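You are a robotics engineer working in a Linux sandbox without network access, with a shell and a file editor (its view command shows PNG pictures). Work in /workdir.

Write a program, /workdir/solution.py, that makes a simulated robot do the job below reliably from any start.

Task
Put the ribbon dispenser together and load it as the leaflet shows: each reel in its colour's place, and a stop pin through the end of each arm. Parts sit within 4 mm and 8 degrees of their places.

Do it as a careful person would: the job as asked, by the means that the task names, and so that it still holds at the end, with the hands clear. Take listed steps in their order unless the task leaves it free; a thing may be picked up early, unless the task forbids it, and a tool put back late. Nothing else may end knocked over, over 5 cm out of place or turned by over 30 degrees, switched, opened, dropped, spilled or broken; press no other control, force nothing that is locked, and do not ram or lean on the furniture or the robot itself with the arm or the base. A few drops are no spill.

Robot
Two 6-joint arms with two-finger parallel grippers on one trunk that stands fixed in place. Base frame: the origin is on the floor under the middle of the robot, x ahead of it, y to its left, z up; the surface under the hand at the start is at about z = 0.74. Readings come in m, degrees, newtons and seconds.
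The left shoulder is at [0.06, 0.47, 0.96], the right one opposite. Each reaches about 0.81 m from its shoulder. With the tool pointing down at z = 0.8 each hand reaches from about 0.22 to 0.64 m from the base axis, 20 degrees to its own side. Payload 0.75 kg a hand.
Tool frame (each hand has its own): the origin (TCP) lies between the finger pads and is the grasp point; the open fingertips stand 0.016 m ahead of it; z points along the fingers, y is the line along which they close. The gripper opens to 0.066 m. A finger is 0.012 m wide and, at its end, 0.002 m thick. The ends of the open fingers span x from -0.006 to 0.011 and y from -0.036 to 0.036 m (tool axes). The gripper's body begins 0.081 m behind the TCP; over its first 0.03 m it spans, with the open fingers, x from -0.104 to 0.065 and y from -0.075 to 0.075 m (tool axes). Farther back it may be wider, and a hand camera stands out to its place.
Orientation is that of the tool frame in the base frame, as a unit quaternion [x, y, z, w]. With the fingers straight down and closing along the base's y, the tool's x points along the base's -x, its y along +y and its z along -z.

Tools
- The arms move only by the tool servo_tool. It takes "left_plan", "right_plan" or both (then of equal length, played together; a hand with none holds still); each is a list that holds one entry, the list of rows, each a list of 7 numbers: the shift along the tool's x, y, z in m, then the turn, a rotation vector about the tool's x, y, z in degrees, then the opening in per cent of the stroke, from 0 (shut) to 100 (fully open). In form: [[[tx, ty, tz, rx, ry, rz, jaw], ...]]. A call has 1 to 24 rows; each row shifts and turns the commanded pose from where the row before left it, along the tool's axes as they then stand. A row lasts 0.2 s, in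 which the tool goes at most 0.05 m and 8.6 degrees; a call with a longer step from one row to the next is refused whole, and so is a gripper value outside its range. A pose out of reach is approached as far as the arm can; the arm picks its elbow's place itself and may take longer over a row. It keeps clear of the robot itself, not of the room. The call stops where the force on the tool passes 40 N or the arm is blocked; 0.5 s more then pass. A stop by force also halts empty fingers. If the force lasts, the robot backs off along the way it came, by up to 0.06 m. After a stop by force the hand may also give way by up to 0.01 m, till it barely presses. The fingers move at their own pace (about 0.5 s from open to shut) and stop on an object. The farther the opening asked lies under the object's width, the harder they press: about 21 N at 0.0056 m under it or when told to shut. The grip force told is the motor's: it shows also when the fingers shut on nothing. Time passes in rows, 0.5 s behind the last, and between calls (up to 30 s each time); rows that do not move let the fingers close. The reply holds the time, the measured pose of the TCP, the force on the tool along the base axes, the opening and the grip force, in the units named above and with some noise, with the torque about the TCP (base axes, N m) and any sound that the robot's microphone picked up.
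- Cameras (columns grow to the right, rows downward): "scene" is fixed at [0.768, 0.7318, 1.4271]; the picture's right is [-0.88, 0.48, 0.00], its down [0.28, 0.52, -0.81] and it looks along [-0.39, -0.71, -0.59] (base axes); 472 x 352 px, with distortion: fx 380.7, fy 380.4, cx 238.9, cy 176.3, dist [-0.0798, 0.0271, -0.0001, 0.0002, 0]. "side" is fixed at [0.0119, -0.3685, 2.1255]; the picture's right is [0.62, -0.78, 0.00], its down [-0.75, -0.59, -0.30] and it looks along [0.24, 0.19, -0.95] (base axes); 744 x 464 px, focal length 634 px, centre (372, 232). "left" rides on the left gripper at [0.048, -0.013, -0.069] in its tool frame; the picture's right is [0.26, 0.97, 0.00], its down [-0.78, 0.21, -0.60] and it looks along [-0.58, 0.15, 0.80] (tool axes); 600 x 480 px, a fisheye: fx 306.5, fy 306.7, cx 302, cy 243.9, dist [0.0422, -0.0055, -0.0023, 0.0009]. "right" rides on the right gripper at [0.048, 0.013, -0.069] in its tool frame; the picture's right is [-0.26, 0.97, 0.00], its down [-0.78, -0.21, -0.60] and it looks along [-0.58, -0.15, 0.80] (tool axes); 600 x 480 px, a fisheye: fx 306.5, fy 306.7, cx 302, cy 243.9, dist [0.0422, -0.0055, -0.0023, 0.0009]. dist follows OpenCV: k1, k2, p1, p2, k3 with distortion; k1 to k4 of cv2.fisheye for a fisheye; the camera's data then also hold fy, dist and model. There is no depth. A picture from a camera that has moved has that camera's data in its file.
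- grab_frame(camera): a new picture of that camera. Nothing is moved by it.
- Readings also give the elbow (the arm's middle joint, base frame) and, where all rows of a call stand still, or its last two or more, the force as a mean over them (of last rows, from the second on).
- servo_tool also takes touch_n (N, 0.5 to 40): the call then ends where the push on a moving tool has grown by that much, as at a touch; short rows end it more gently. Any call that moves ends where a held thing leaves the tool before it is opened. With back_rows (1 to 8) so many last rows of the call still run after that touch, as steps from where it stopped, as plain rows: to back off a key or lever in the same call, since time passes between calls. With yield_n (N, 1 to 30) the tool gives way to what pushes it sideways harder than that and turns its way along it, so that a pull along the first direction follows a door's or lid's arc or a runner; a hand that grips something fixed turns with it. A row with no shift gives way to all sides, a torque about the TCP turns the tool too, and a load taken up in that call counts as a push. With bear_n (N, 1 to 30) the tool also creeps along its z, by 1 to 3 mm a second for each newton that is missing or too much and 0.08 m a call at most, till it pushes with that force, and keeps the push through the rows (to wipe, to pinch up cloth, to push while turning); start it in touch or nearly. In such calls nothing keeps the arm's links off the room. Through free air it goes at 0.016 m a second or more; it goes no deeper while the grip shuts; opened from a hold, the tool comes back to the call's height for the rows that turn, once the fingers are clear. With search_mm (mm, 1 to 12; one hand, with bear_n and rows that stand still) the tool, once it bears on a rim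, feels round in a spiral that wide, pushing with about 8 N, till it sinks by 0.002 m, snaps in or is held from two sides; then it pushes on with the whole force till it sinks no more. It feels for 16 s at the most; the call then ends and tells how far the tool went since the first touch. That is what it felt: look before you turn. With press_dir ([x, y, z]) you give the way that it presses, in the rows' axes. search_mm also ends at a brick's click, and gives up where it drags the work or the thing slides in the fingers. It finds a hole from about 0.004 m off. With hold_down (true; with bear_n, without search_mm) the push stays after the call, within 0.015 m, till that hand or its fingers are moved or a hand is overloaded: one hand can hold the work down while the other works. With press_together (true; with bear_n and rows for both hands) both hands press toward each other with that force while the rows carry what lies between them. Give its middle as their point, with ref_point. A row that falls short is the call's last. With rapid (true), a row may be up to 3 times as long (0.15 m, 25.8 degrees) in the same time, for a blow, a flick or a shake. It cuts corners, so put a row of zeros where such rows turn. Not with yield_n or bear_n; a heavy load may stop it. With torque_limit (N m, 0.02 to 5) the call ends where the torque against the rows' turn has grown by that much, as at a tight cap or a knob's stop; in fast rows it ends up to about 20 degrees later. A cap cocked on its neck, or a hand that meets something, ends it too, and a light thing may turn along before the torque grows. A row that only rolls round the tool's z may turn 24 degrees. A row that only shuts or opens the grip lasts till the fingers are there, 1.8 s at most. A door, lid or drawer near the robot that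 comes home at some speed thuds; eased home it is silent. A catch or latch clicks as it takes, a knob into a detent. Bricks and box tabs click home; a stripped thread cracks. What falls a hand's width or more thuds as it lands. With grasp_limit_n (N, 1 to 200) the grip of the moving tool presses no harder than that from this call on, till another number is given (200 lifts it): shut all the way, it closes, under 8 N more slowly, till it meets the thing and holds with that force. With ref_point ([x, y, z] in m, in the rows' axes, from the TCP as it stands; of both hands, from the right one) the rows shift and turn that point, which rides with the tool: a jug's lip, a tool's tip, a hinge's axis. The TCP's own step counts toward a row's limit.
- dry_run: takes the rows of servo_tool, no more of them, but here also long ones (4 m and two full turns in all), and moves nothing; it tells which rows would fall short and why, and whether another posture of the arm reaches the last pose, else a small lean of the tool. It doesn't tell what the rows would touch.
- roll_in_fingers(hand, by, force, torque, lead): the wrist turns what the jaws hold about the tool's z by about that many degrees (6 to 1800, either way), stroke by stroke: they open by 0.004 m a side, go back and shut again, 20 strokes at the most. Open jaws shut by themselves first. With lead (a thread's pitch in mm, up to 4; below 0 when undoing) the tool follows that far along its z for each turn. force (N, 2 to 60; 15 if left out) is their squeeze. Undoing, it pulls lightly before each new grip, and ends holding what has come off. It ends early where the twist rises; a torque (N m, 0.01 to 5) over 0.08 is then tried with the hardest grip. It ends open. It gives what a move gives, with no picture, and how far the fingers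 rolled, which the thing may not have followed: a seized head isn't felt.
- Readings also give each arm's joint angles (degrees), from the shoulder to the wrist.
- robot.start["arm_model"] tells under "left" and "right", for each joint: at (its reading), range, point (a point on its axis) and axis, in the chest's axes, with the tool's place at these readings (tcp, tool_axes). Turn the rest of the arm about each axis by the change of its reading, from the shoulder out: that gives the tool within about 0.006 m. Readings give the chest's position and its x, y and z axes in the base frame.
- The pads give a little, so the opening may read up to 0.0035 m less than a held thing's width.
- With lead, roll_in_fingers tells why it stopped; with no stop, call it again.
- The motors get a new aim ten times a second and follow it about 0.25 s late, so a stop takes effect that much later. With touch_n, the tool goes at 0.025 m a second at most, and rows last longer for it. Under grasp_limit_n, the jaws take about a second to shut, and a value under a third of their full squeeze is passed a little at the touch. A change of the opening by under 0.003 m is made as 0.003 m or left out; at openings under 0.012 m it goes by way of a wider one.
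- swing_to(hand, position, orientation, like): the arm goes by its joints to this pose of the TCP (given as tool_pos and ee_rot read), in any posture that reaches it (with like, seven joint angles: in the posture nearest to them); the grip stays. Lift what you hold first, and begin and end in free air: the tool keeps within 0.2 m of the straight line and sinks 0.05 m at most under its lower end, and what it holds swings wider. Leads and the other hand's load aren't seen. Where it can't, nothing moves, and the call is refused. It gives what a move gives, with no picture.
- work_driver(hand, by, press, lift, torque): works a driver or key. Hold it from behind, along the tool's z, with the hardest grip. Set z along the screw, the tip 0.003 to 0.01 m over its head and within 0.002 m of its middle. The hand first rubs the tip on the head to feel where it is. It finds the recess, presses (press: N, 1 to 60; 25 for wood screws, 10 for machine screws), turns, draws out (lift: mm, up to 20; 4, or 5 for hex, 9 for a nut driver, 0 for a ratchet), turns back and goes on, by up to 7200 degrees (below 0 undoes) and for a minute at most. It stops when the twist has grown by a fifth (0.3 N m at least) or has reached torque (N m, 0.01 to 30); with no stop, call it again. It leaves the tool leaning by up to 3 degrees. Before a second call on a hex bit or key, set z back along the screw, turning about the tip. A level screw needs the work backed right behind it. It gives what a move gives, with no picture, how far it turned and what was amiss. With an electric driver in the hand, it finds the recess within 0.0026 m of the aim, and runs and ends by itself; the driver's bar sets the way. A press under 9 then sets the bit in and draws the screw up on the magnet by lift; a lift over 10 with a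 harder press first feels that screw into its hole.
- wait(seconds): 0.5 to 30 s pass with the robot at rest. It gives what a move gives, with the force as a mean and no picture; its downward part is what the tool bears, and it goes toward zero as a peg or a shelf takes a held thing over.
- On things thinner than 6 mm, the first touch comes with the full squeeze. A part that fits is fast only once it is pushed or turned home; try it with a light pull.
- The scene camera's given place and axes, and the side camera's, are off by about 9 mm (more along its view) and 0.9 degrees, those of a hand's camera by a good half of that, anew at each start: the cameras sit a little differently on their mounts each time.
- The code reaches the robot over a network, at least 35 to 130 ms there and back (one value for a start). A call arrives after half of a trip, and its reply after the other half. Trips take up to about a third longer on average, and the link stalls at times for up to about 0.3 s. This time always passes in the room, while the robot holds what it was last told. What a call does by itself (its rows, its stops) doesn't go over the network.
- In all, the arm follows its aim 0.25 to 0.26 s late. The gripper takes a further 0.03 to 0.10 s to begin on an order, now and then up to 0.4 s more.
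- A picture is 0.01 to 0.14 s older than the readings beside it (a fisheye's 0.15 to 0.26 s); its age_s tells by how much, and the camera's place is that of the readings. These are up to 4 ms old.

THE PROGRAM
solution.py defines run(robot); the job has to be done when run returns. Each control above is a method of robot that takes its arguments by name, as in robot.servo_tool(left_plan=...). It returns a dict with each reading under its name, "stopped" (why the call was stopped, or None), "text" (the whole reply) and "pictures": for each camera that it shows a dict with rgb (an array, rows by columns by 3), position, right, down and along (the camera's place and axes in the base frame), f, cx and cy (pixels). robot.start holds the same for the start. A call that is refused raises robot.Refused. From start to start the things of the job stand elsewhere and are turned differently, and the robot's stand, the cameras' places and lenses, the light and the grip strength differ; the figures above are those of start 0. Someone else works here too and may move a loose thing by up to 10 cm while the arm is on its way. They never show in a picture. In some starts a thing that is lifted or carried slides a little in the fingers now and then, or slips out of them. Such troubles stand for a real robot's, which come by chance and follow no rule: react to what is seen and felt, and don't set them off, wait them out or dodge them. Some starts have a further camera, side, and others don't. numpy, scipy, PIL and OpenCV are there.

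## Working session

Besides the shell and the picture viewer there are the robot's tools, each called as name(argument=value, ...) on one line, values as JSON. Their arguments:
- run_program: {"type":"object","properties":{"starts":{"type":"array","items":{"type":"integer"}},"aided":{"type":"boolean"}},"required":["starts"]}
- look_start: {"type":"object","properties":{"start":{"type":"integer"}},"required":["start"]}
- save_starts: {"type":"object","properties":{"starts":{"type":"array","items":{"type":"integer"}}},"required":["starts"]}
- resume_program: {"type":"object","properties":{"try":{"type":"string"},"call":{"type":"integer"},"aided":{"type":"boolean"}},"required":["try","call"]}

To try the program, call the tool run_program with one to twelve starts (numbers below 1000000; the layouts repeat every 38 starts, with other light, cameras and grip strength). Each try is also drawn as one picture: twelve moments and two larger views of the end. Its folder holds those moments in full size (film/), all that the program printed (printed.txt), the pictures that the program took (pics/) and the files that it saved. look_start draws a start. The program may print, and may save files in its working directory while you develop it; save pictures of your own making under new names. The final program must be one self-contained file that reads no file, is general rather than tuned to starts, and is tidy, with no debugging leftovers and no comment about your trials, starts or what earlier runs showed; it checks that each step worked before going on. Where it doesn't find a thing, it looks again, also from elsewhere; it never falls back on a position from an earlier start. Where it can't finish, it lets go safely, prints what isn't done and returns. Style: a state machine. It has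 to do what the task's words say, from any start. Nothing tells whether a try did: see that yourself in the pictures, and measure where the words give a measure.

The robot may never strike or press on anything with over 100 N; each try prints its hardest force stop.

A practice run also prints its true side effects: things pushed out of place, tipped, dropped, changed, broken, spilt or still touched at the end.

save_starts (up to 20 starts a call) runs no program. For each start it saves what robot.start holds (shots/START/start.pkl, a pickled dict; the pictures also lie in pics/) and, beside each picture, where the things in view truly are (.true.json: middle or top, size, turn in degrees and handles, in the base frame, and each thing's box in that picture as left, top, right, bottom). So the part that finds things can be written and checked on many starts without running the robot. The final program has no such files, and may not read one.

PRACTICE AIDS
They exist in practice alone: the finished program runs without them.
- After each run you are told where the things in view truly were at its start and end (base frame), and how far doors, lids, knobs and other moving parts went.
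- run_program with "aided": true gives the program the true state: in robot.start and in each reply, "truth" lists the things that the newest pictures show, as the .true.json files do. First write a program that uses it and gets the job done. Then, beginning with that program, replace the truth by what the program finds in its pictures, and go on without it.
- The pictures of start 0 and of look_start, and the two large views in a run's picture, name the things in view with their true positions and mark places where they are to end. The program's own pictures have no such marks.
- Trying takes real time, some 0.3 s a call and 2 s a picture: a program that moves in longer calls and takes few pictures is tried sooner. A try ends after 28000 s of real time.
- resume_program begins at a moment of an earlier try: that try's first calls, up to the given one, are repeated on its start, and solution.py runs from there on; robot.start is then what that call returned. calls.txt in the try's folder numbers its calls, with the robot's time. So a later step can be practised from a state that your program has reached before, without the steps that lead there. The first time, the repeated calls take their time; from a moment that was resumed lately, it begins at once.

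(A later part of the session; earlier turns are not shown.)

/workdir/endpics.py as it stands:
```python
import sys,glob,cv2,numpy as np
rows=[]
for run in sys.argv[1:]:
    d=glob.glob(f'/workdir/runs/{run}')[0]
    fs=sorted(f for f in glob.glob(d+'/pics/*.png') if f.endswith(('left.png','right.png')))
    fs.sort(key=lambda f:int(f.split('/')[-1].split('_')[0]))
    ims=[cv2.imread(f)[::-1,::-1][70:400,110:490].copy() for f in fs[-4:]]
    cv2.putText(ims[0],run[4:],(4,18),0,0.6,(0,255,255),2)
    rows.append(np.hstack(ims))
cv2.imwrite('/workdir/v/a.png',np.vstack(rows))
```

run_program(starts=[1004,1005,1024,1025,1026,1028,1031,1032,1035,1036,1041,1042])

```text
start 1004: the program ran to its end; ended at 1183 s after 722 calls; force stops 0; side effects: none; picture: runs/062_start1004/film.png
truly, at the start (base frame, m): dispenser foot middle [0.484, 0.075, 0.754], turned -180.0 degrees; dispenser upright middle [0.589, 0.272, 0.806], turned -11.0 degrees; ribbon reel middle [0.404, 0.432, 0.77], turned -97.0 degrees; ribbon reel middle [0.312, -0.358, 0.77], turned -92.0 degrees; ribbon reel middle [0.31, 0.358, 0.77], turned -97.0 degrees; ribbon reel middle [0.396, -0.361, 0.771], turned -92.0 degrees; ribbon reel middle [0.299, 0.272, 0.77], turned -97.0 degrees; ribbon reel middle [0.317, -0.186, 0.77], turned -92.0 degrees; ribbon reel middle [0.321, 0.443, 0.77], turned -97.0 degrees; ribbon reel middle [0.383, 0.262, 0.77], turned -97.0 degrees; ribbon reel middle [0.362, -0.276, 0.77], turned 0.0 degrees; ribbon reel middle [0.401, -0.189, 0.77], turned -92.0 degrees; stop pin middle [0.54, -0.205, 0.761], turned -92.0 degrees; stop pin middle [0.538, -0.255, 0.761], turned -92.0 degrees; stop pin middle [0.537, -0.305, 0.761], turned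 -92.0 degrees; stop pin middle [0.535, -0.355, 0.761], turned -92.0 degrees
truly, at the end (base frame, m): dispenser foot middle [0.344, -0.001, 0.754], turned -93.0 degrees; dispenser upright middle [0.344, -0.002, 0.814], turned -93.0 degrees; ribbon reel middle [0.295, 0.022, 0.81], turned 177.0 degrees; ribbon reel middle [0.297, 0.047, 0.81], turned -3.0 degrees; ribbon reel middle [0.298, 0.072, 0.81], turned 177.0 degrees; ribbon reel middle [0.293, -0.021, 0.81], turned -3.0 degrees; ribbon reel middle [0.292, -0.046, 0.81], turned 178.0 degrees; ribbon reel middle [0.291, -0.071, 0.81], turned -3.0 degrees; ribbon reel middle [0.395, 0.018, 0.855], turned 177.0 degrees; ribbon reel middle [0.396, 0.043, 0.855], turned 177.0 degrees; ribbon reel middle [0.393, -0.026, 0.855], turned -3.0 degrees; ribbon reel middle [0.392, -0.051, 0.855], turned -3.0 degrees; stop pin middle [0.29, -0.092, 0.819], turned -5.0 degrees; stop pin middle [0.299, 0.094, 0.819], turned 15.0 degrees; stop pin middle [0.398, 0.063, 0.864], turned 25.0 degrees; reel board middle [0.427, 0.343, 0.749], turned -97.0 degrees
The dispenser is built and loaded.

start 1005: the program ran to its end; ended at 1276 s after 798 calls; force stops 0; side effects: none; picture: runs/062_start1005/film.png
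truly, at the start (base frame, m): dispenser foot middle [0.459, 0.014, 0.754], turned -166.0 degrees; dispenser upright middle [0.594, 0.261, 0.806], turned 172.0 degrees; ribbon reel middle [0.382, 0.424, 0.77], turned -89.0 degrees; ribbon reel middle [0.296, -0.362, 0.77], turned -90.0 degrees; ribbon reel middle [0.3, 0.336, 0.77], turned -89.0 degrees; ribbon reel middle [0.38, -0.362, 0.771], turned -90.0 degrees; ribbon reel middle [0.302, 0.25, 0.77], turned -89.0 degrees; ribbon reel middle [0.296, -0.19, 0.77], turned -90.0 degrees; ribbon reel middle [0.298, 0.422, 0.77], turned -89.0 degrees; ribbon reel middle [0.386, 0.252, 0.77], turned -89.0 degrees; ribbon reel middle [0.319, -0.274, 0.77], turned 50.0 degrees; ribbon reel middle [0.38, -0.19, 0.77], turned -90.0 degrees; stop pin middle [0.519, -0.202, 0.761], turned -90.0 degrees; stop pin middle [0.519, -0.252, 0.761], turned -90.0 degrees; stop pin middle [0.519, -0.302, 0.761], turned -90.0 degrees; stop pin middle [0.519, -0.352, 0.761], turned -90.0 degrees
truly, at the end (base frame, m): dispenser foot middle [0.344, 0.004, 0.754], turned -93.0 degrees; dispenser upright middle [0.344, 0.004, 0.814], turned -93.0 degrees; ribbon reel middle [0.296, 0.028, 0.81], turned 177.0 degrees; ribbon reel middle [0.297, 0.053, 0.81], turned -3.0 degrees; ribbon reel middle [0.298, 0.078, 0.81], turned 177.0 degrees; ribbon reel middle [0.293, -0.015, 0.81], turned -3.0 degrees; ribbon reel middle [0.292, -0.04, 0.81], turned -3.0 degrees; ribbon reel middle [0.291, -0.065, 0.81], turned -3.0 degrees; ribbon reel middle [0.395, 0.023, 0.855], turned 177.0 degrees; ribbon reel middle [0.396, 0.048, 0.855], turned 177.0 degrees; ribbon reel middle [0.393, -0.02, 0.855], turned 177.0 degrees; ribbon reel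 middle [0.392, -0.045, 0.855], turned -3.0 degrees; stop pin middle [0.39, -0.066, 0.864], turned 0.0 degrees; stop pin middle [0.397, 0.069, 0.864], turned 15.0 degrees; stop pin middle [0.289, -0.087, 0.819], turned 29.0 degrees; stop pin middle [0.299, 0.099, 0.819], turned 28.0 degrees
The dispenser is built and loaded.

start 1024: the program ran to its end; ended at 1094 s after 689 calls; force stops 0; side effects: none; picture: runs/062_start1024/film.png
truly, at the start (base frame, m): dispenser foot middle [0.49, 0.068, 0.754], turned 47.0 degrees; dispenser upright middle [0.554, 0.381, 0.81], turned -87.0 degrees; ribbon reel middle [0.439, 0.46, 0.77], turned -87.0 degrees; ribbon reel middle [0.347, -0.355, 0.77], turned -90.0 degrees; ribbon reel middle [0.361, 0.369, 0.77], turned -87.0 degrees; ribbon reel middle [0.431, -0.356, 0.77], turned -90.0 degrees; ribbon reel middle [0.366, 0.284, 0.77], turned -87.0 degrees; ribbon reel middle [0.348, -0.183, 0.77], turned -90.0 degrees; ribbon reel middle [0.355, 0.455, 0.77], turned -87.0 degrees; ribbon reel middle [0.45, 0.289, 0.77], turned -87.0 degrees; ribbon reel middle [0.321, -0.27, 0.77], turned -48.0 degrees; ribbon reel middle [0.432, -0.184, 0.77], turned -90.0 degrees; stop pin middle [0.571, -0.196, 0.761], turned -90.0 degrees; stop pin middle [0.571, -0.246, 0.761], turned -90.0 degrees; stop pin middle [0.57, -0.296, 0.761], turned -90.0 degrees; stop pin middle [0.57, -0.346, 0.761], turned -90.0 degrees
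truly, at the end (base frame, m): dispenser foot middle [0.405, -0.008, 0.754], turned 87.0 degrees; dispenser upright middle [0.405, -0.008, 0.814], turned -93.0 degrees; ribbon reel middle [0.356, 0.016, 0.81], turned 177.0 degrees; ribbon reel middle [0.357, 0.041, 0.81], turned -3.0 degrees; ribbon reel middle [0.359, 0.066, 0.81], turned 177.0 degrees; ribbon reel middle [0.354, -0.027, 0.81], turned -3.0 degrees; ribbon reel middle [0.353, -0.053, 0.81], turned 177.0 degrees; ribbon reel middle [0.351, -0.077, 0.81], turned -3.0 degrees; ribbon reel middle [0.456, 0.011, 0.855], turned 177.0 degrees; ribbon reel middle [0.458, 0.036, 0.855], turned 177.0 degrees; ribbon reel middle [0.454, -0.032, 0.855], turned -3.0 degrees; ribbon reel middle [0.452, -0.057, 0.855], turned -3.0 degrees; stop pin middle [0.451, -0.078, 0.864], turned -14.0 degrees; stop pin middle [0.35, -0.099, 0.819], turned -4.0 degrees; stop pin middle [0.459, 0.057, 0.864], turned 17.0 degrees; stop pin middle [0.36, 0.087, 0.819], turned -55.0 degrees
The dispenser is built and loaded.

start 1025: the program ran to its end; ended at 1167 s after 746 calls; force stops 0; side effects: none; picture: runs/062_start1025/film.png
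truly, at the start (base frame, m): dispenser foot middle [0.494, -0.002, 0.754], turned 68.0 degrees; dispenser upright middle [0.551, 0.352, 0.81], turned -91.0 degrees; ribbon reel middle [0.442, 0.44, 0.77], turned -91.0 degrees; ribbon reel middle [0.357, -0.371, 0.77], turned -90.0 degrees; ribbon reel middle [0.33, 0.356, 0.77], turned 88.0 degrees; ribbon reel middle [0.441, -0.371, 0.77], turned -90.0 degrees; ribbon reel middle [0.355, 0.269, 0.77], turned -91.0 degrees; ribbon reel middle [0.357, -0.199, 0.77], turned -90.0 degrees; ribbon reel middle [0.358, 0.441, 0.77], turned -91.0 degrees; ribbon reel middle [0.439, 0.268, 0.77], turned -91.0 degrees; ribbon reel middle [0.357, -0.285, 0.77], turned -90.0 degrees; ribbon reel middle [0.441, -0.199, 0.77], turned -90.0 degrees; stop pin middle [0.58, -0.21, 0.761], turned -90.0 degrees; stop pin middle [0.58, -0.26, 0.761], turned -90.0 degrees; stop pin middle [0.58, -0.31, 0.761], turned -90.0 degrees; stop pin middle [0.58, -0.36, 0.761], turned -90.0 degrees
truly, at the end (base frame, m): dispenser foot middle [0.404, -0.009, 0.754], turned 89.0 degrees; dispenser upright middle [0.404, -0.009, 0.814], turned -91.0 degrees; ribbon reel middle [0.355, 0.014, 0.81], turned 179.0 degrees; ribbon reel middle [0.356, 0.039, 0.81], turned -1.0 degrees; ribbon reel middle [0.356, 0.064, 0.81], turned -1.0 degrees; ribbon reel middle [0.354, -0.03, 0.81], turned -1.0 degrees; ribbon reel middle [0.353, -0.055, 0.81], turned 179.0 degrees; ribbon reel middle [0.353, -0.08, 0.81], turned -1.0 degrees; ribbon reel middle [0.455, 0.011, 0.855], turned 179.0 degrees; ribbon reel middle [0.456, 0.036, 0.855], turned 179.0 degrees; ribbon reel middle [0.454, -0.032, 0.855], turned -1.0 degrees; ribbon reel middle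 [0.453, -0.057, 0.855], turned -1.0 degrees; stop pin middle [0.356, 0.085, 0.819], turned 10.0 degrees; stop pin middle [0.456, 0.057, 0.864], turned -55.0 degrees; reel board middle [0.475, 0.353, 0.749], turned -91.0 degrees; reel and pin board middle [0.473, -0.285, 0.749], turned -90.0 degrees
The dispenser is built and loaded.

start 1026: the program ran to its end; ended at 1269 s after 802 calls; force stops 0; side effects: none; picture: runs/062_start1026/film.png
truly, at the start (base frame, m): dispenser foot middle [0.445, 0.018, 0.754], turned 83.0 degrees; dispenser upright middle [0.49, 0.341, 0.81], turned -87.0 degrees; ribbon reel middle [0.376, 0.421, 0.77], turned -87.0 degrees; ribbon reel middle [0.302, -0.364, 0.77], turned -89.0 degrees; ribbon reel middle [0.281, 0.34, 0.77], turned -28.0 degrees; ribbon reel middle [0.385, -0.362, 0.77], turned -89.0 degrees; ribbon reel middle [0.301, 0.245, 0.77], turned -87.0 degrees; ribbon reel middle [0.297, -0.192, 0.77], turned -89.0 degrees; ribbon reel middle [0.292, 0.417, 0.77], turned -87.0 degrees; ribbon reel middle [0.385, 0.249, 0.77], turned -87.0 degrees; ribbon reel middle [0.342, -0.278, 0.77], turned -95.0 degrees; ribbon reel middle [0.381, -0.19, 0.77], turned -89.0 degrees; stop pin middle [0.52, -0.197, 0.761], turned -89.0 degrees; stop pin middle [0.522, -0.247, 0.761], turned -89.0 degrees; stop pin middle [0.523, -0.297, 0.761], turned -89.0 degrees; stop pin middle [0.524, -0.347, 0.761], turned -89.0 degrees
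truly, at the end (base frame, m): dispenser foot middle [0.349, 0.009, 0.754], turned 89.0 degrees; dispenser upright middle [0.349, 0.009, 0.814], turned -91.0 degrees; ribbon reel middle [0.299, 0.031, 0.81], turned 179.0 degrees; ribbon reel middle [0.3, 0.056, 0.81], turned -1.0 degrees; ribbon reel middle [0.3, 0.081, 0.81], turned -1.0 degrees; ribbon reel middle [0.299, -0.012, 0.81], turned -1.0 degrees; ribbon reel middle [0.299, -0.038, 0.81], turned 180.0 degrees; ribbon reel middle [0.298, -0.063, 0.81], turned -1.0 degrees; ribbon reel middle [0.399, 0.03, 0.855], turned 179.0 degrees; ribbon reel middle [0.4, 0.055, 0.855], turned 179.0 degrees; ribbon reel middle [0.399, -0.013, 0.855], turned -1.0 degrees; ribbon reel middle [0.399, -0.039, 0.855], turned -1.0 degrees; stop pin middle [0.398, -0.059, 0.864], turned -60.0 degrees; stop pin middle [0.298, -0.084, 0.819], turned -68.0 degrees; stop pin middle [0.3, 0.103, 0.819], turned -62.0 degrees; stop pin middle [0.399, 0.076, 0.864], turned 32.0 degrees
In the state take_reel: the brown does not show where it should be.
The dispenser is built and loaded.

start 1028: the program ran to its end; ended at 1187 s after 764 calls; force stops 0; side effects: none; picture: runs/062_start1028/film.png
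truly, at the start (base frame, m): dispenser foot middle [0.452, -0.035, 0.754], turned 10.0 degrees; dispenser upright middle [0.622, 0.309, 0.806], turned -24.0 degrees; ribbon reel middle [0.403, 0.434, 0.77], turned -88.0 degrees; ribbon reel middle [0.307, -0.371, 0.77], turned -90.0 degrees; ribbon reel middle [0.298, 0.359, 0.77], turned -87.0 degrees; ribbon reel middle [0.391, -0.371, 0.77], turned -90.0 degrees; ribbon reel middle [0.324, 0.259, 0.77], turned -88.0 degrees; ribbon reel middle [0.307, -0.199, 0.77], turned -90.0 degrees; ribbon reel middle [0.319, 0.431, 0.77], turned -88.0 degrees; ribbon reel middle [0.408, 0.262, 0.77], turned -88.0 degrees; ribbon reel middle [0.411, -0.28, 0.77], turned -41.0 degrees; ribbon reel middle [0.391, -0.199, 0.77], turned -90.0 degrees; stop pin middle [0.53, -0.21, 0.761], turned -90.0 degrees; stop pin middle [0.53, -0.26, 0.761], turned -90.0 degrees; stop pin middle [0.53, -0.31, 0.761], turned -90.0 degrees; stop pin middle [0.53, -0.36, 0.761], turned -90.0 degrees
truly, at the end (base frame, m): dispenser foot middle [0.368, 0.035, 0.754], turned 93.0 degrees; dispenser upright middle [0.368, 0.035, 0.814], turned -87.0 degrees; ribbon reel middle [0.317, 0.053, 0.81], turned -177.0 degrees; ribbon reel middle [0.315, 0.078, 0.81], turned 3.0 degrees; ribbon reel middle [0.314, 0.103, 0.81], turned -177.0 degrees; ribbon reel middle [0.319, 0.01, 0.81], turned 3.0 degrees; ribbon reel middle [0.321, -0.015, 0.81], turned 4.0 degrees; ribbon reel middle [0.322, -0.04, 0.81], turned 4.0 degrees; ribbon reel middle [0.416, 0.06, 0.855], turned -177.0 degrees; ribbon reel middle [0.415, 0.084, 0.855], turned -177.0 degrees; ribbon reel middle [0.419, 0.016, 0.855], turned 3.0 degrees; ribbon reel middle [0.42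, -0.009, 0.855], turned 3.0 degrees; stop pin middle [0.421, -0.03, 0.864], turned 12.0 degrees; stop pin middle [0.414, 0.105, 0.864], turned 36.0 degrees; stop pin middle [0.312, 0.125, 0.819], turned 42.0 degrees; reel board middle [0.44, 0.349, 0.749], turned -88.0 degrees
In the state thread_reel: the upright does not show where it should be.
The dispenser is built and loaded.

start 1031: the program ran to its end; ended at 1211 s after 744 calls; force stops 0; side effects: none; picture: runs/062_start1031/film.png
truly, at the start (base frame, m): dispenser foot middle [0.457, 0.02, 0.754], turned -118.0 degrees; dispenser upright middle [0.615, 0.334, 0.806], turned -159.0 degrees; ribbon reel middle [0.379, 0.459, 0.77], turned -85.0 degrees; ribbon reel middle [0.322, -0.381, 0.77], turned -87.0 degrees; ribbon reel middle [0.302, 0.367, 0.77], turned -85.0 degrees; ribbon reel middle [0.405, -0.376, 0.77], turned -87.0 degrees; ribbon reel middle [0.31, 0.281, 0.77], turned -85.0 degrees; ribbon reel middle [0.311, -0.21, 0.77], turned -87.0 degrees; ribbon reel middle [0.295, 0.452, 0.77], turned -85.0 degrees; ribbon reel middle [0.393, 0.288, 0.77], turned -85.0 degrees; ribbon reel middle [0.317, -0.295, 0.77], turned -87.0 degrees; ribbon reel middle [0.395, -0.205, 0.77], turned -87.0 degrees; stop pin middle [0.535, -0.207, 0.761], turned -87.0 degrees; stop pin middle [0.538, -0.257, 0.761], turned -87.0 degrees; stop pin middle [0.541, -0.307, 0.761], turned -87.0 degrees; stop pin middle [0.544, -0.357, 0.761], turned -87.0 degrees
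truly, at the end (base frame, m): dispenser foot middle [0.356, 0.001, 0.754], turned -91.0 degrees; dispenser upright middle [0.356, 0.001, 0.814], turned -91.0 degrees; ribbon reel middle [0.307, 0.023, 0.81], turned 179.0 degrees; ribbon reel middle [0.307, 0.048, 0.81], turned -1.0 degrees; ribbon reel middle [0.307, 0.073, 0.81], turned 179.0 degrees; ribbon reel middle [0.306, -0.02, 0.81], turned -1.0 degrees; ribbon reel middle [0.306, -0.045, 0.81], turned 180.0 degrees; ribbon reel middle [0.305, -0.071, 0.81], turned 0.0 degrees; ribbon reel middle [0.407, 0.022, 0.855], turned 179.0 degrees; ribbon reel middle [0.407, 0.047, 0.855], turned 179.0 degrees; ribbon reel middle [0.406, -0.021, 0.855], turned -1.0 degrees; ribbon reel middle [0.406, -0.047, 0.855], turned -1.0 degrees; stop pin middle [0.408, 0.068, 0.864], turned 11.0 degrees; stop pin middle [0.307, 0.095, 0.819], turned -57.0 degrees; stop pin middle [0.305, -0.092, 0.819], turned 24.0 degrees; reel board middle [0.42, 0.376, 0.749], turned -85.0 degrees
The dispenser is built and loaded.

start 1032: the program ran to its end; ended at 1411 s after 979 calls; force stops 0; side effects: none; picture: runs/062_start1032/film.png
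truly, at the start (base frame, m): dispenser foot middle [0.557, -0.001, 0.754], turned -171.0 degrees; dispenser upright middle [0.507, 0.279, 0.81], turned -90.0 degrees; ribbon reel middle [0.397, 0.365, 0.77], turned -90.0 degrees; ribbon reel middle [0.324, -0.471, 0.77], turned -88.0 degrees; ribbon reel middle [0.313, 0.278, 0.77], turned -90.0 degrees; ribbon reel middle [0.408, -0.469, 0.77], turned -88.0 degrees; ribbon reel middle [0.313, 0.192, 0.77], turned -90.0 degrees; ribbon reel middle [0.319, -0.299, 0.77], turned -88.0 degrees; ribbon reel middle [0.313, 0.364, 0.77], turned -90.0 degrees; ribbon reel middle [0.397, 0.193, 0.77], turned -90.0 degrees; ribbon reel middle [0.377, -0.391, 0.77], turned -23.0 degrees; ribbon reel middle [0.403, -0.297, 0.77], turned -88.0 degrees; stop pin middle [0.542, -0.303, 0.761], turned -88.0 degrees; stop pin middle [0.544, -0.353, 0.761], turned -88.0 degrees; stop pin middle [0.545, -0.403, 0.761], turned -88.0 degrees; stop pin middle [0.547, -0.453, 0.761], turned -88.0 degrees
truly, at the end (base frame, m): dispenser foot middle [0.358, 0.003, 0.754], turned -91.0 degrees; dispenser upright middle [0.358, 0.003, 0.814], turned -91.0 degrees; ribbon reel middle [0.309, 0.025, 0.81], turned 179.0 degrees; ribbon reel middle [0.309, 0.05, 0.81], turned 179.0 degrees; ribbon reel middle [0.309, 0.075, 0.81], turned 179.0 degrees; ribbon reel middle [0.308, -0.018, 0.81], turned -1.0 degrees; ribbon reel middle [0.308, -0.043, 0.81], turned 179.0 degrees; ribbon reel middle [0.307, -0.068, 0.81], turned -1.0 degrees; ribbon reel middle [0.409, 0.024, 0.855], turned 179.0 degrees; ribbon reel middle [0.409, 0.05, 0.855], turned 179.0 degrees; ribbon reel middle [0.408, -0.019, 0.855], turned -1.0 degrees; ribbon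 reel middle [0.408, -0.045, 0.855], turned -1.0 degrees; stop pin middle [0.409, 0.07, 0.864], turned -62.0 degrees; stop pin middle [0.307, -0.09, 0.819], turned 29.0 degrees; stop pin middle [0.31, 0.097, 0.819], turned 44.0 degrees; reel and pin board middle [0.438, -0.382, 0.749], turned -88.0 degrees
In the state fit_pin: the third pin does not go into its hole.
The dispenser is built and loaded.

start 1035: the program ran to its end; ended at 1168 s after 736 calls; force stops 0; side effects: none; picture: runs/062_start1035/film.png
truly, at the start (base frame, m): dispenser foot middle [0.439, 0.035, 0.754], turned 161.0 degrees; dispenser upright middle [0.489, 0.306, 0.81], turned -87.0 degrees; ribbon reel middle [0.375, 0.386, 0.77], turned -87.0 degrees; ribbon reel middle [0.307, -0.421, 0.77], turned -90.0 degrees; ribbon reel middle [0.325, 0.295, 0.77], turned 159.0 degrees; ribbon reel middle [0.391, -0.421, 0.77], turned -90.0 degrees; ribbon reel middle [0.299, 0.211, 0.77], turned -87.0 degrees; ribbon reel middle [0.307, -0.249, 0.77], turned -90.0 degrees; ribbon reel middle [0.291, 0.382, 0.77], turned -87.0 degrees; ribbon reel middle [0.383, 0.215, 0.77], turned -87.0 degrees; ribbon reel middle [0.355, -0.334, 0.77], turned -55.0 degrees; ribbon reel middle [0.391, -0.249, 0.77], turned -90.0 degrees; stop pin middle [0.53, -0.26, 0.761], turned -90.0 degrees; stop pin middle [0.53, -0.31, 0.761], turned -90.0 degrees; stop pin middle [0.53, -0.36, 0.761], turned -90.0 degrees; stop pin middle [0.53, -0.41, 0.761], turned -90.0 degrees
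truly, at the end (base frame, m): dispenser foot middle [0.354, 0.005, 0.754], turned 91.0 degrees; dispenser upright middle [0.354, 0.005, 0.814], turned -89.0 degrees; ribbon reel middle [0.303, 0.026, 0.81], turned -179.0 degrees; ribbon reel middle [0.303, 0.051, 0.81], turned 1.0 degrees; ribbon reel middle [0.303, 0.076, 0.81], turned -179.0 degrees; ribbon reel middle [0.304, -0.017, 0.81], turned 1.0 degrees; ribbon reel middle [0.304, -0.042, 0.81], turned 1.0 degrees; ribbon reel middle [0.304, -0.067, 0.81], turned 1.0 degrees; ribbon reel middle [0.403, 0.027, 0.855], turned -179.0 degrees; ribbon reel middle [0.403, 0.052, 0.855], turned -179.0 degrees; ribbon reel middle [0.404, -0.016, 0.855], turned 1.0 degrees; ribbon reel middle [0.404, -0.041, 0.855], turned 1.0 degrees; stop pin middle [0.403, 0.073, 0.864], turned -58.0 degrees; stop pin middle [0.404, -0.062, 0.864], turned -59.0 degrees; stop pin middle [0.304, -0.088, 0.819], turned -49.0 degrees; stop pin middle [0.303, 0.098, 0.819], turned -48.0 degrees
The dispenser is built and loaded.

start 1036: the program ran to its end; ended at 1100 s after 690 calls; force stops 0; side effects: none; picture: runs/062_start1036/film.png
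truly, at the start (base frame, m): dispenser foot middle [0.496, -0.036, 0.754], turned -97.0 degrees; dispenser upright middle [0.671, 0.246, 0.806], turned -152.0 degrees; ribbon reel middle [0.461, 0.367, 0.77], turned -92.0 degrees; ribbon reel middle [0.362, -0.427, 0.77], turned -88.0 degrees; ribbon reel middle [0.377, 0.268, 0.77], turned 81.0 degrees; ribbon reel middle [0.446, -0.424, 0.77], turned -88.0 degrees; ribbon reel middle [0.371, 0.199, 0.77], turned -92.0 degrees; ribbon reel middle [0.355, -0.255, 0.77], turned -88.0 degrees; ribbon reel middle [0.377, 0.37, 0.77], turned -92.0 degrees; ribbon reel middle [0.455, 0.195, 0.771], turned -92.0 degrees; ribbon reel middle [0.358, -0.341, 0.77], turned -88.0 degrees; ribbon reel middle [0.439, -0.252, 0.77], turned -88.0 degrees; stop pin middle [0.58, -0.308, 0.761], turned -88.0 degrees; stop pin middle [0.582, -0.358, 0.761], turned -88.0 degrees; stop pin middle [0.584, -0.407, 0.761], turned -88.0 degrees; reel and pin board middle [0.476, -0.337, 0.749], turned -88.0 degrees
truly, at the end (base frame, m): dispenser foot middle [0.416, -0.015, 0.754], turned -93.0 degrees; dispenser upright middle [0.416, -0.015, 0.814], turned -93.0 degrees; ribbon reel middle [0.366, 0.009, 0.81], turned 177.0 degrees; ribbon reel middle [0.368, 0.034, 0.81], turned 177.0 degrees; ribbon reel middle [0.369, 0.059, 0.81], turned -3.0 degrees; ribbon reel middle [0.364, -0.034, 0.81], turned -3.0 degrees; ribbon reel middle [0.363, -0.059, 0.81], turned 177.0 degrees; ribbon reel middle [0.362, -0.085, 0.81], turned -2.0 degrees; ribbon reel middle [0.467, 0.004, 0.855], turned 177.0 degrees; ribbon reel middle [0.467, 0.029, 0.855], turned 177.0 degrees; ribbon reel middle [0.465, -0.039, 0.855], turned -3.0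 degrees; ribbon reel middle [0.463, -0.064, 0.855], turned -2.0 degrees; stop pin middle [0.468, 0.051, 0.864], turned 22.0 degrees; stop pin middle [0.37, 0.081, 0.819], turned 20.0 degrees; reel and pin board middle [0.474, -0.337, 0.749], turned -88.0 degrees; reel board middle [0.492, 0.28, 0.749], turned -92.0 degrees
In the state take_reel: the teal does not show where it should be.
The dispenser is built and loaded.

start 1041: the program ran to its end; ended at 1523 s after 936 calls; force stops 0; side effects: none; picture: runs/062_start1041/film.png
truly, at the start (base frame, m): dispenser foot middle [0.447, -0.042, 0.754], turned 134.0 degrees; dispenser upright middle [0.608, 0.298, 0.806], turned 70.0 degrees; ribbon reel middle [0.391, 0.371, 0.77], turned -90.0 degrees; ribbon reel middle [0.294, -0.408, 0.77], turned -92.0 degrees; ribbon reel middle [0.297, 0.285, 0.77], turned 147.0 degrees; ribbon reel middle [0.378, -0.411, 0.77], turned -92.0 degrees; ribbon reel middle [0.307, 0.199, 0.77], turned -90.0 degrees; ribbon reel middle [0.3, -0.236, 0.77], turned -92.0 degrees; ribbon reel middle [0.307, 0.371, 0.77], turned -90.0 degrees; ribbon reel middle [0.391, 0.199, 0.77], turned -90.0 degrees; ribbon reel middle [0.297, -0.322, 0.77], turned -92.0 degrees; ribbon reel middle [0.384, -0.239, 0.77], turned -92.0 degrees; stop pin middle [0.523, -0.255, 0.761], turned -92.0 degrees; stop pin middle [0.521, -0.305, 0.761], turned -92.0 degrees; stop pin middle [0.519, -0.355, 0.761], turned -92.0 degrees; stop pin middle [0.517, -0.405, 0.761], turned -92.0 degrees
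truly, at the end (base frame, m): dispenser foot middle [0.353, 0.005, 0.754], turned 90.0 degrees; dispenser upright middle [0.353, 0.005, 0.814], turned -90.0 degrees; ribbon reel middle [0.303, 0.026, 0.81], turned -180.0 degrees; ribbon reel middle [0.303, 0.052, 0.81], turned 0.0 degrees; ribbon reel middle [0.303, 0.077, 0.81], turned -180.0 degrees; ribbon reel middle [0.303, -0.017, 0.81], turned 0.0 degrees; ribbon reel middle [0.304, -0.042, 0.81], turned -180.0 degrees; ribbon reel middle [0.304, -0.067, 0.81], turned 1.0 degrees; ribbon reel middle [0.403, 0.052, 0.855], turned -180.0 degrees; ribbon reel middle [0.403, 0.027, 0.855], turned 0.0 degrees; ribbon reel middle [0.403, -0.017, 0.855], turned 0.0 degrees; ribbon reel middle [0.403, -0.042, 0.855], turned 1.0 degrees; stop pin middle [0.303, 0.098, 0.819], turned 9.0 degrees; stop pin middle [0.403, -0.062, 0.864], turned 43.0 degrees; stop pin middle [0.304, -0.089, 0.819], turned 27.0 degrees; stop pin middle [0.402, 0.073, 0.864], turned 39.0 degrees
In the state take_reel: the pink does not show where it should be.
The dispenser is built and loaded.

start 1042: the program ran to its end; ended at 1261 s after 784 calls; force stops 0; side effects: none; picture: runs/062_start1042/film.png
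truly, at the start (base frame, m): dispenser foot middle [0.484, 0.075, 0.754], turned -180.0 degrees; dispenser upright middle [0.589, 0.272, 0.806], turned -11.0 degrees; ribbon reel middle [0.405, 0.432, 0.77], turned -97.0 degrees; ribbon reel middle [0.311, -0.358, 0.77], turned -92.0 degrees; ribbon reel middle [0.31, 0.358, 0.77], turned -97.0 degrees; ribbon reel middle [0.395, -0.361, 0.771], turned -92.0 degrees; ribbon reel middle [0.299, 0.272, 0.77], turned -97.0 degrees; ribbon reel middle [0.317, -0.187, 0.77], turned -92.0 degrees; ribbon reel middle [0.321, 0.443, 0.77], turned -97.0 degrees; ribbon reel middle [0.383, 0.262, 0.77], turned -97.0 degrees; ribbon reel middle [0.362, -0.276, 0.77], turned 0.0 degrees; ribbon reel middle [0.401, -0.189, 0.77], turned -92.0 degrees; stop pin middle [0.54, -0.205, 0.761], turned -92.0 degrees; stop pin middle [0.538, -0.255, 0.761], turned -92.0 degrees; stop pin middle [0.536, -0.305, 0.761], turned -92.0 degrees; stop pin middle [0.535, -0.355, 0.761], turned -92.0 degrees
truly, at the end (base frame, m): dispenser foot middle [0.348, -0.004, 0.754], turned -93.0 degrees; dispenser upright middle [0.348, -0.004, 0.814], turned -93.0 degrees; ribbon reel middle [0.299, 0.02, 0.81], turned 177.0 degrees; ribbon reel middle [0.301, 0.045, 0.81], turned -3.0 degrees; ribbon reel middle [0.302, 0.071, 0.81], turned 177.0 degrees; ribbon reel middle [0.297, -0.023, 0.81], turned -3.0 degrees; ribbon reel middle [0.296, -0.048, 0.81], turned 177.0 degrees; ribbon reel middle [0.294, -0.073, 0.81], turned -3.0 degrees; ribbon reel middle [0.399, 0.015, 0.855], turned 177.0 degrees; ribbon reel middle [0.4, 0.04, 0.855], turned 177.0 degrees; ribbon reel middle [0.397, -0.028, 0.855], turned -3.0 degrees; ribbon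 reel middle [0.396, -0.053, 0.855], turned -3.0 degrees; stop pin middle [0.303, 0.092, 0.819], turned -10.0 degrees; stop pin middle [0.402, 0.061, 0.864], turned 26.0 degrees; reel board middle [0.427, 0.343, 0.749], turned -97.0 degrees; reel and pin board middle [0.43, -0.277, 0.749], turned -92.0 degrees
The dispenser is built and loaded.
```

```bash
cd /workdir && python3 endpics.py 062_start1041 062_start1042 062_start1036; ls runs/062_start1041 runs/062_start1041/pics | head -30; cat runs/062_start1041/printed.txt
```

```text
runs/062_start1041:
calls.txt
film
film.png
pics
printed.txt
solution.py

runs/062_start1041/pics:
000_left.json
000_left.png
000_right.json
000_right.png
000_scene.json
000_scene.png
000_side.json
000_side.png
007_left.json
007_left.png
011_left.json
011_left.png
014_left.json
014_left.png
018_left.json
018_left.png
024_right.json
024_right.png
028_right.json
028_right.png
032_right.json
In the state take_reel: the pink does not show where it should be.
The dispenser is built and loaded.
```

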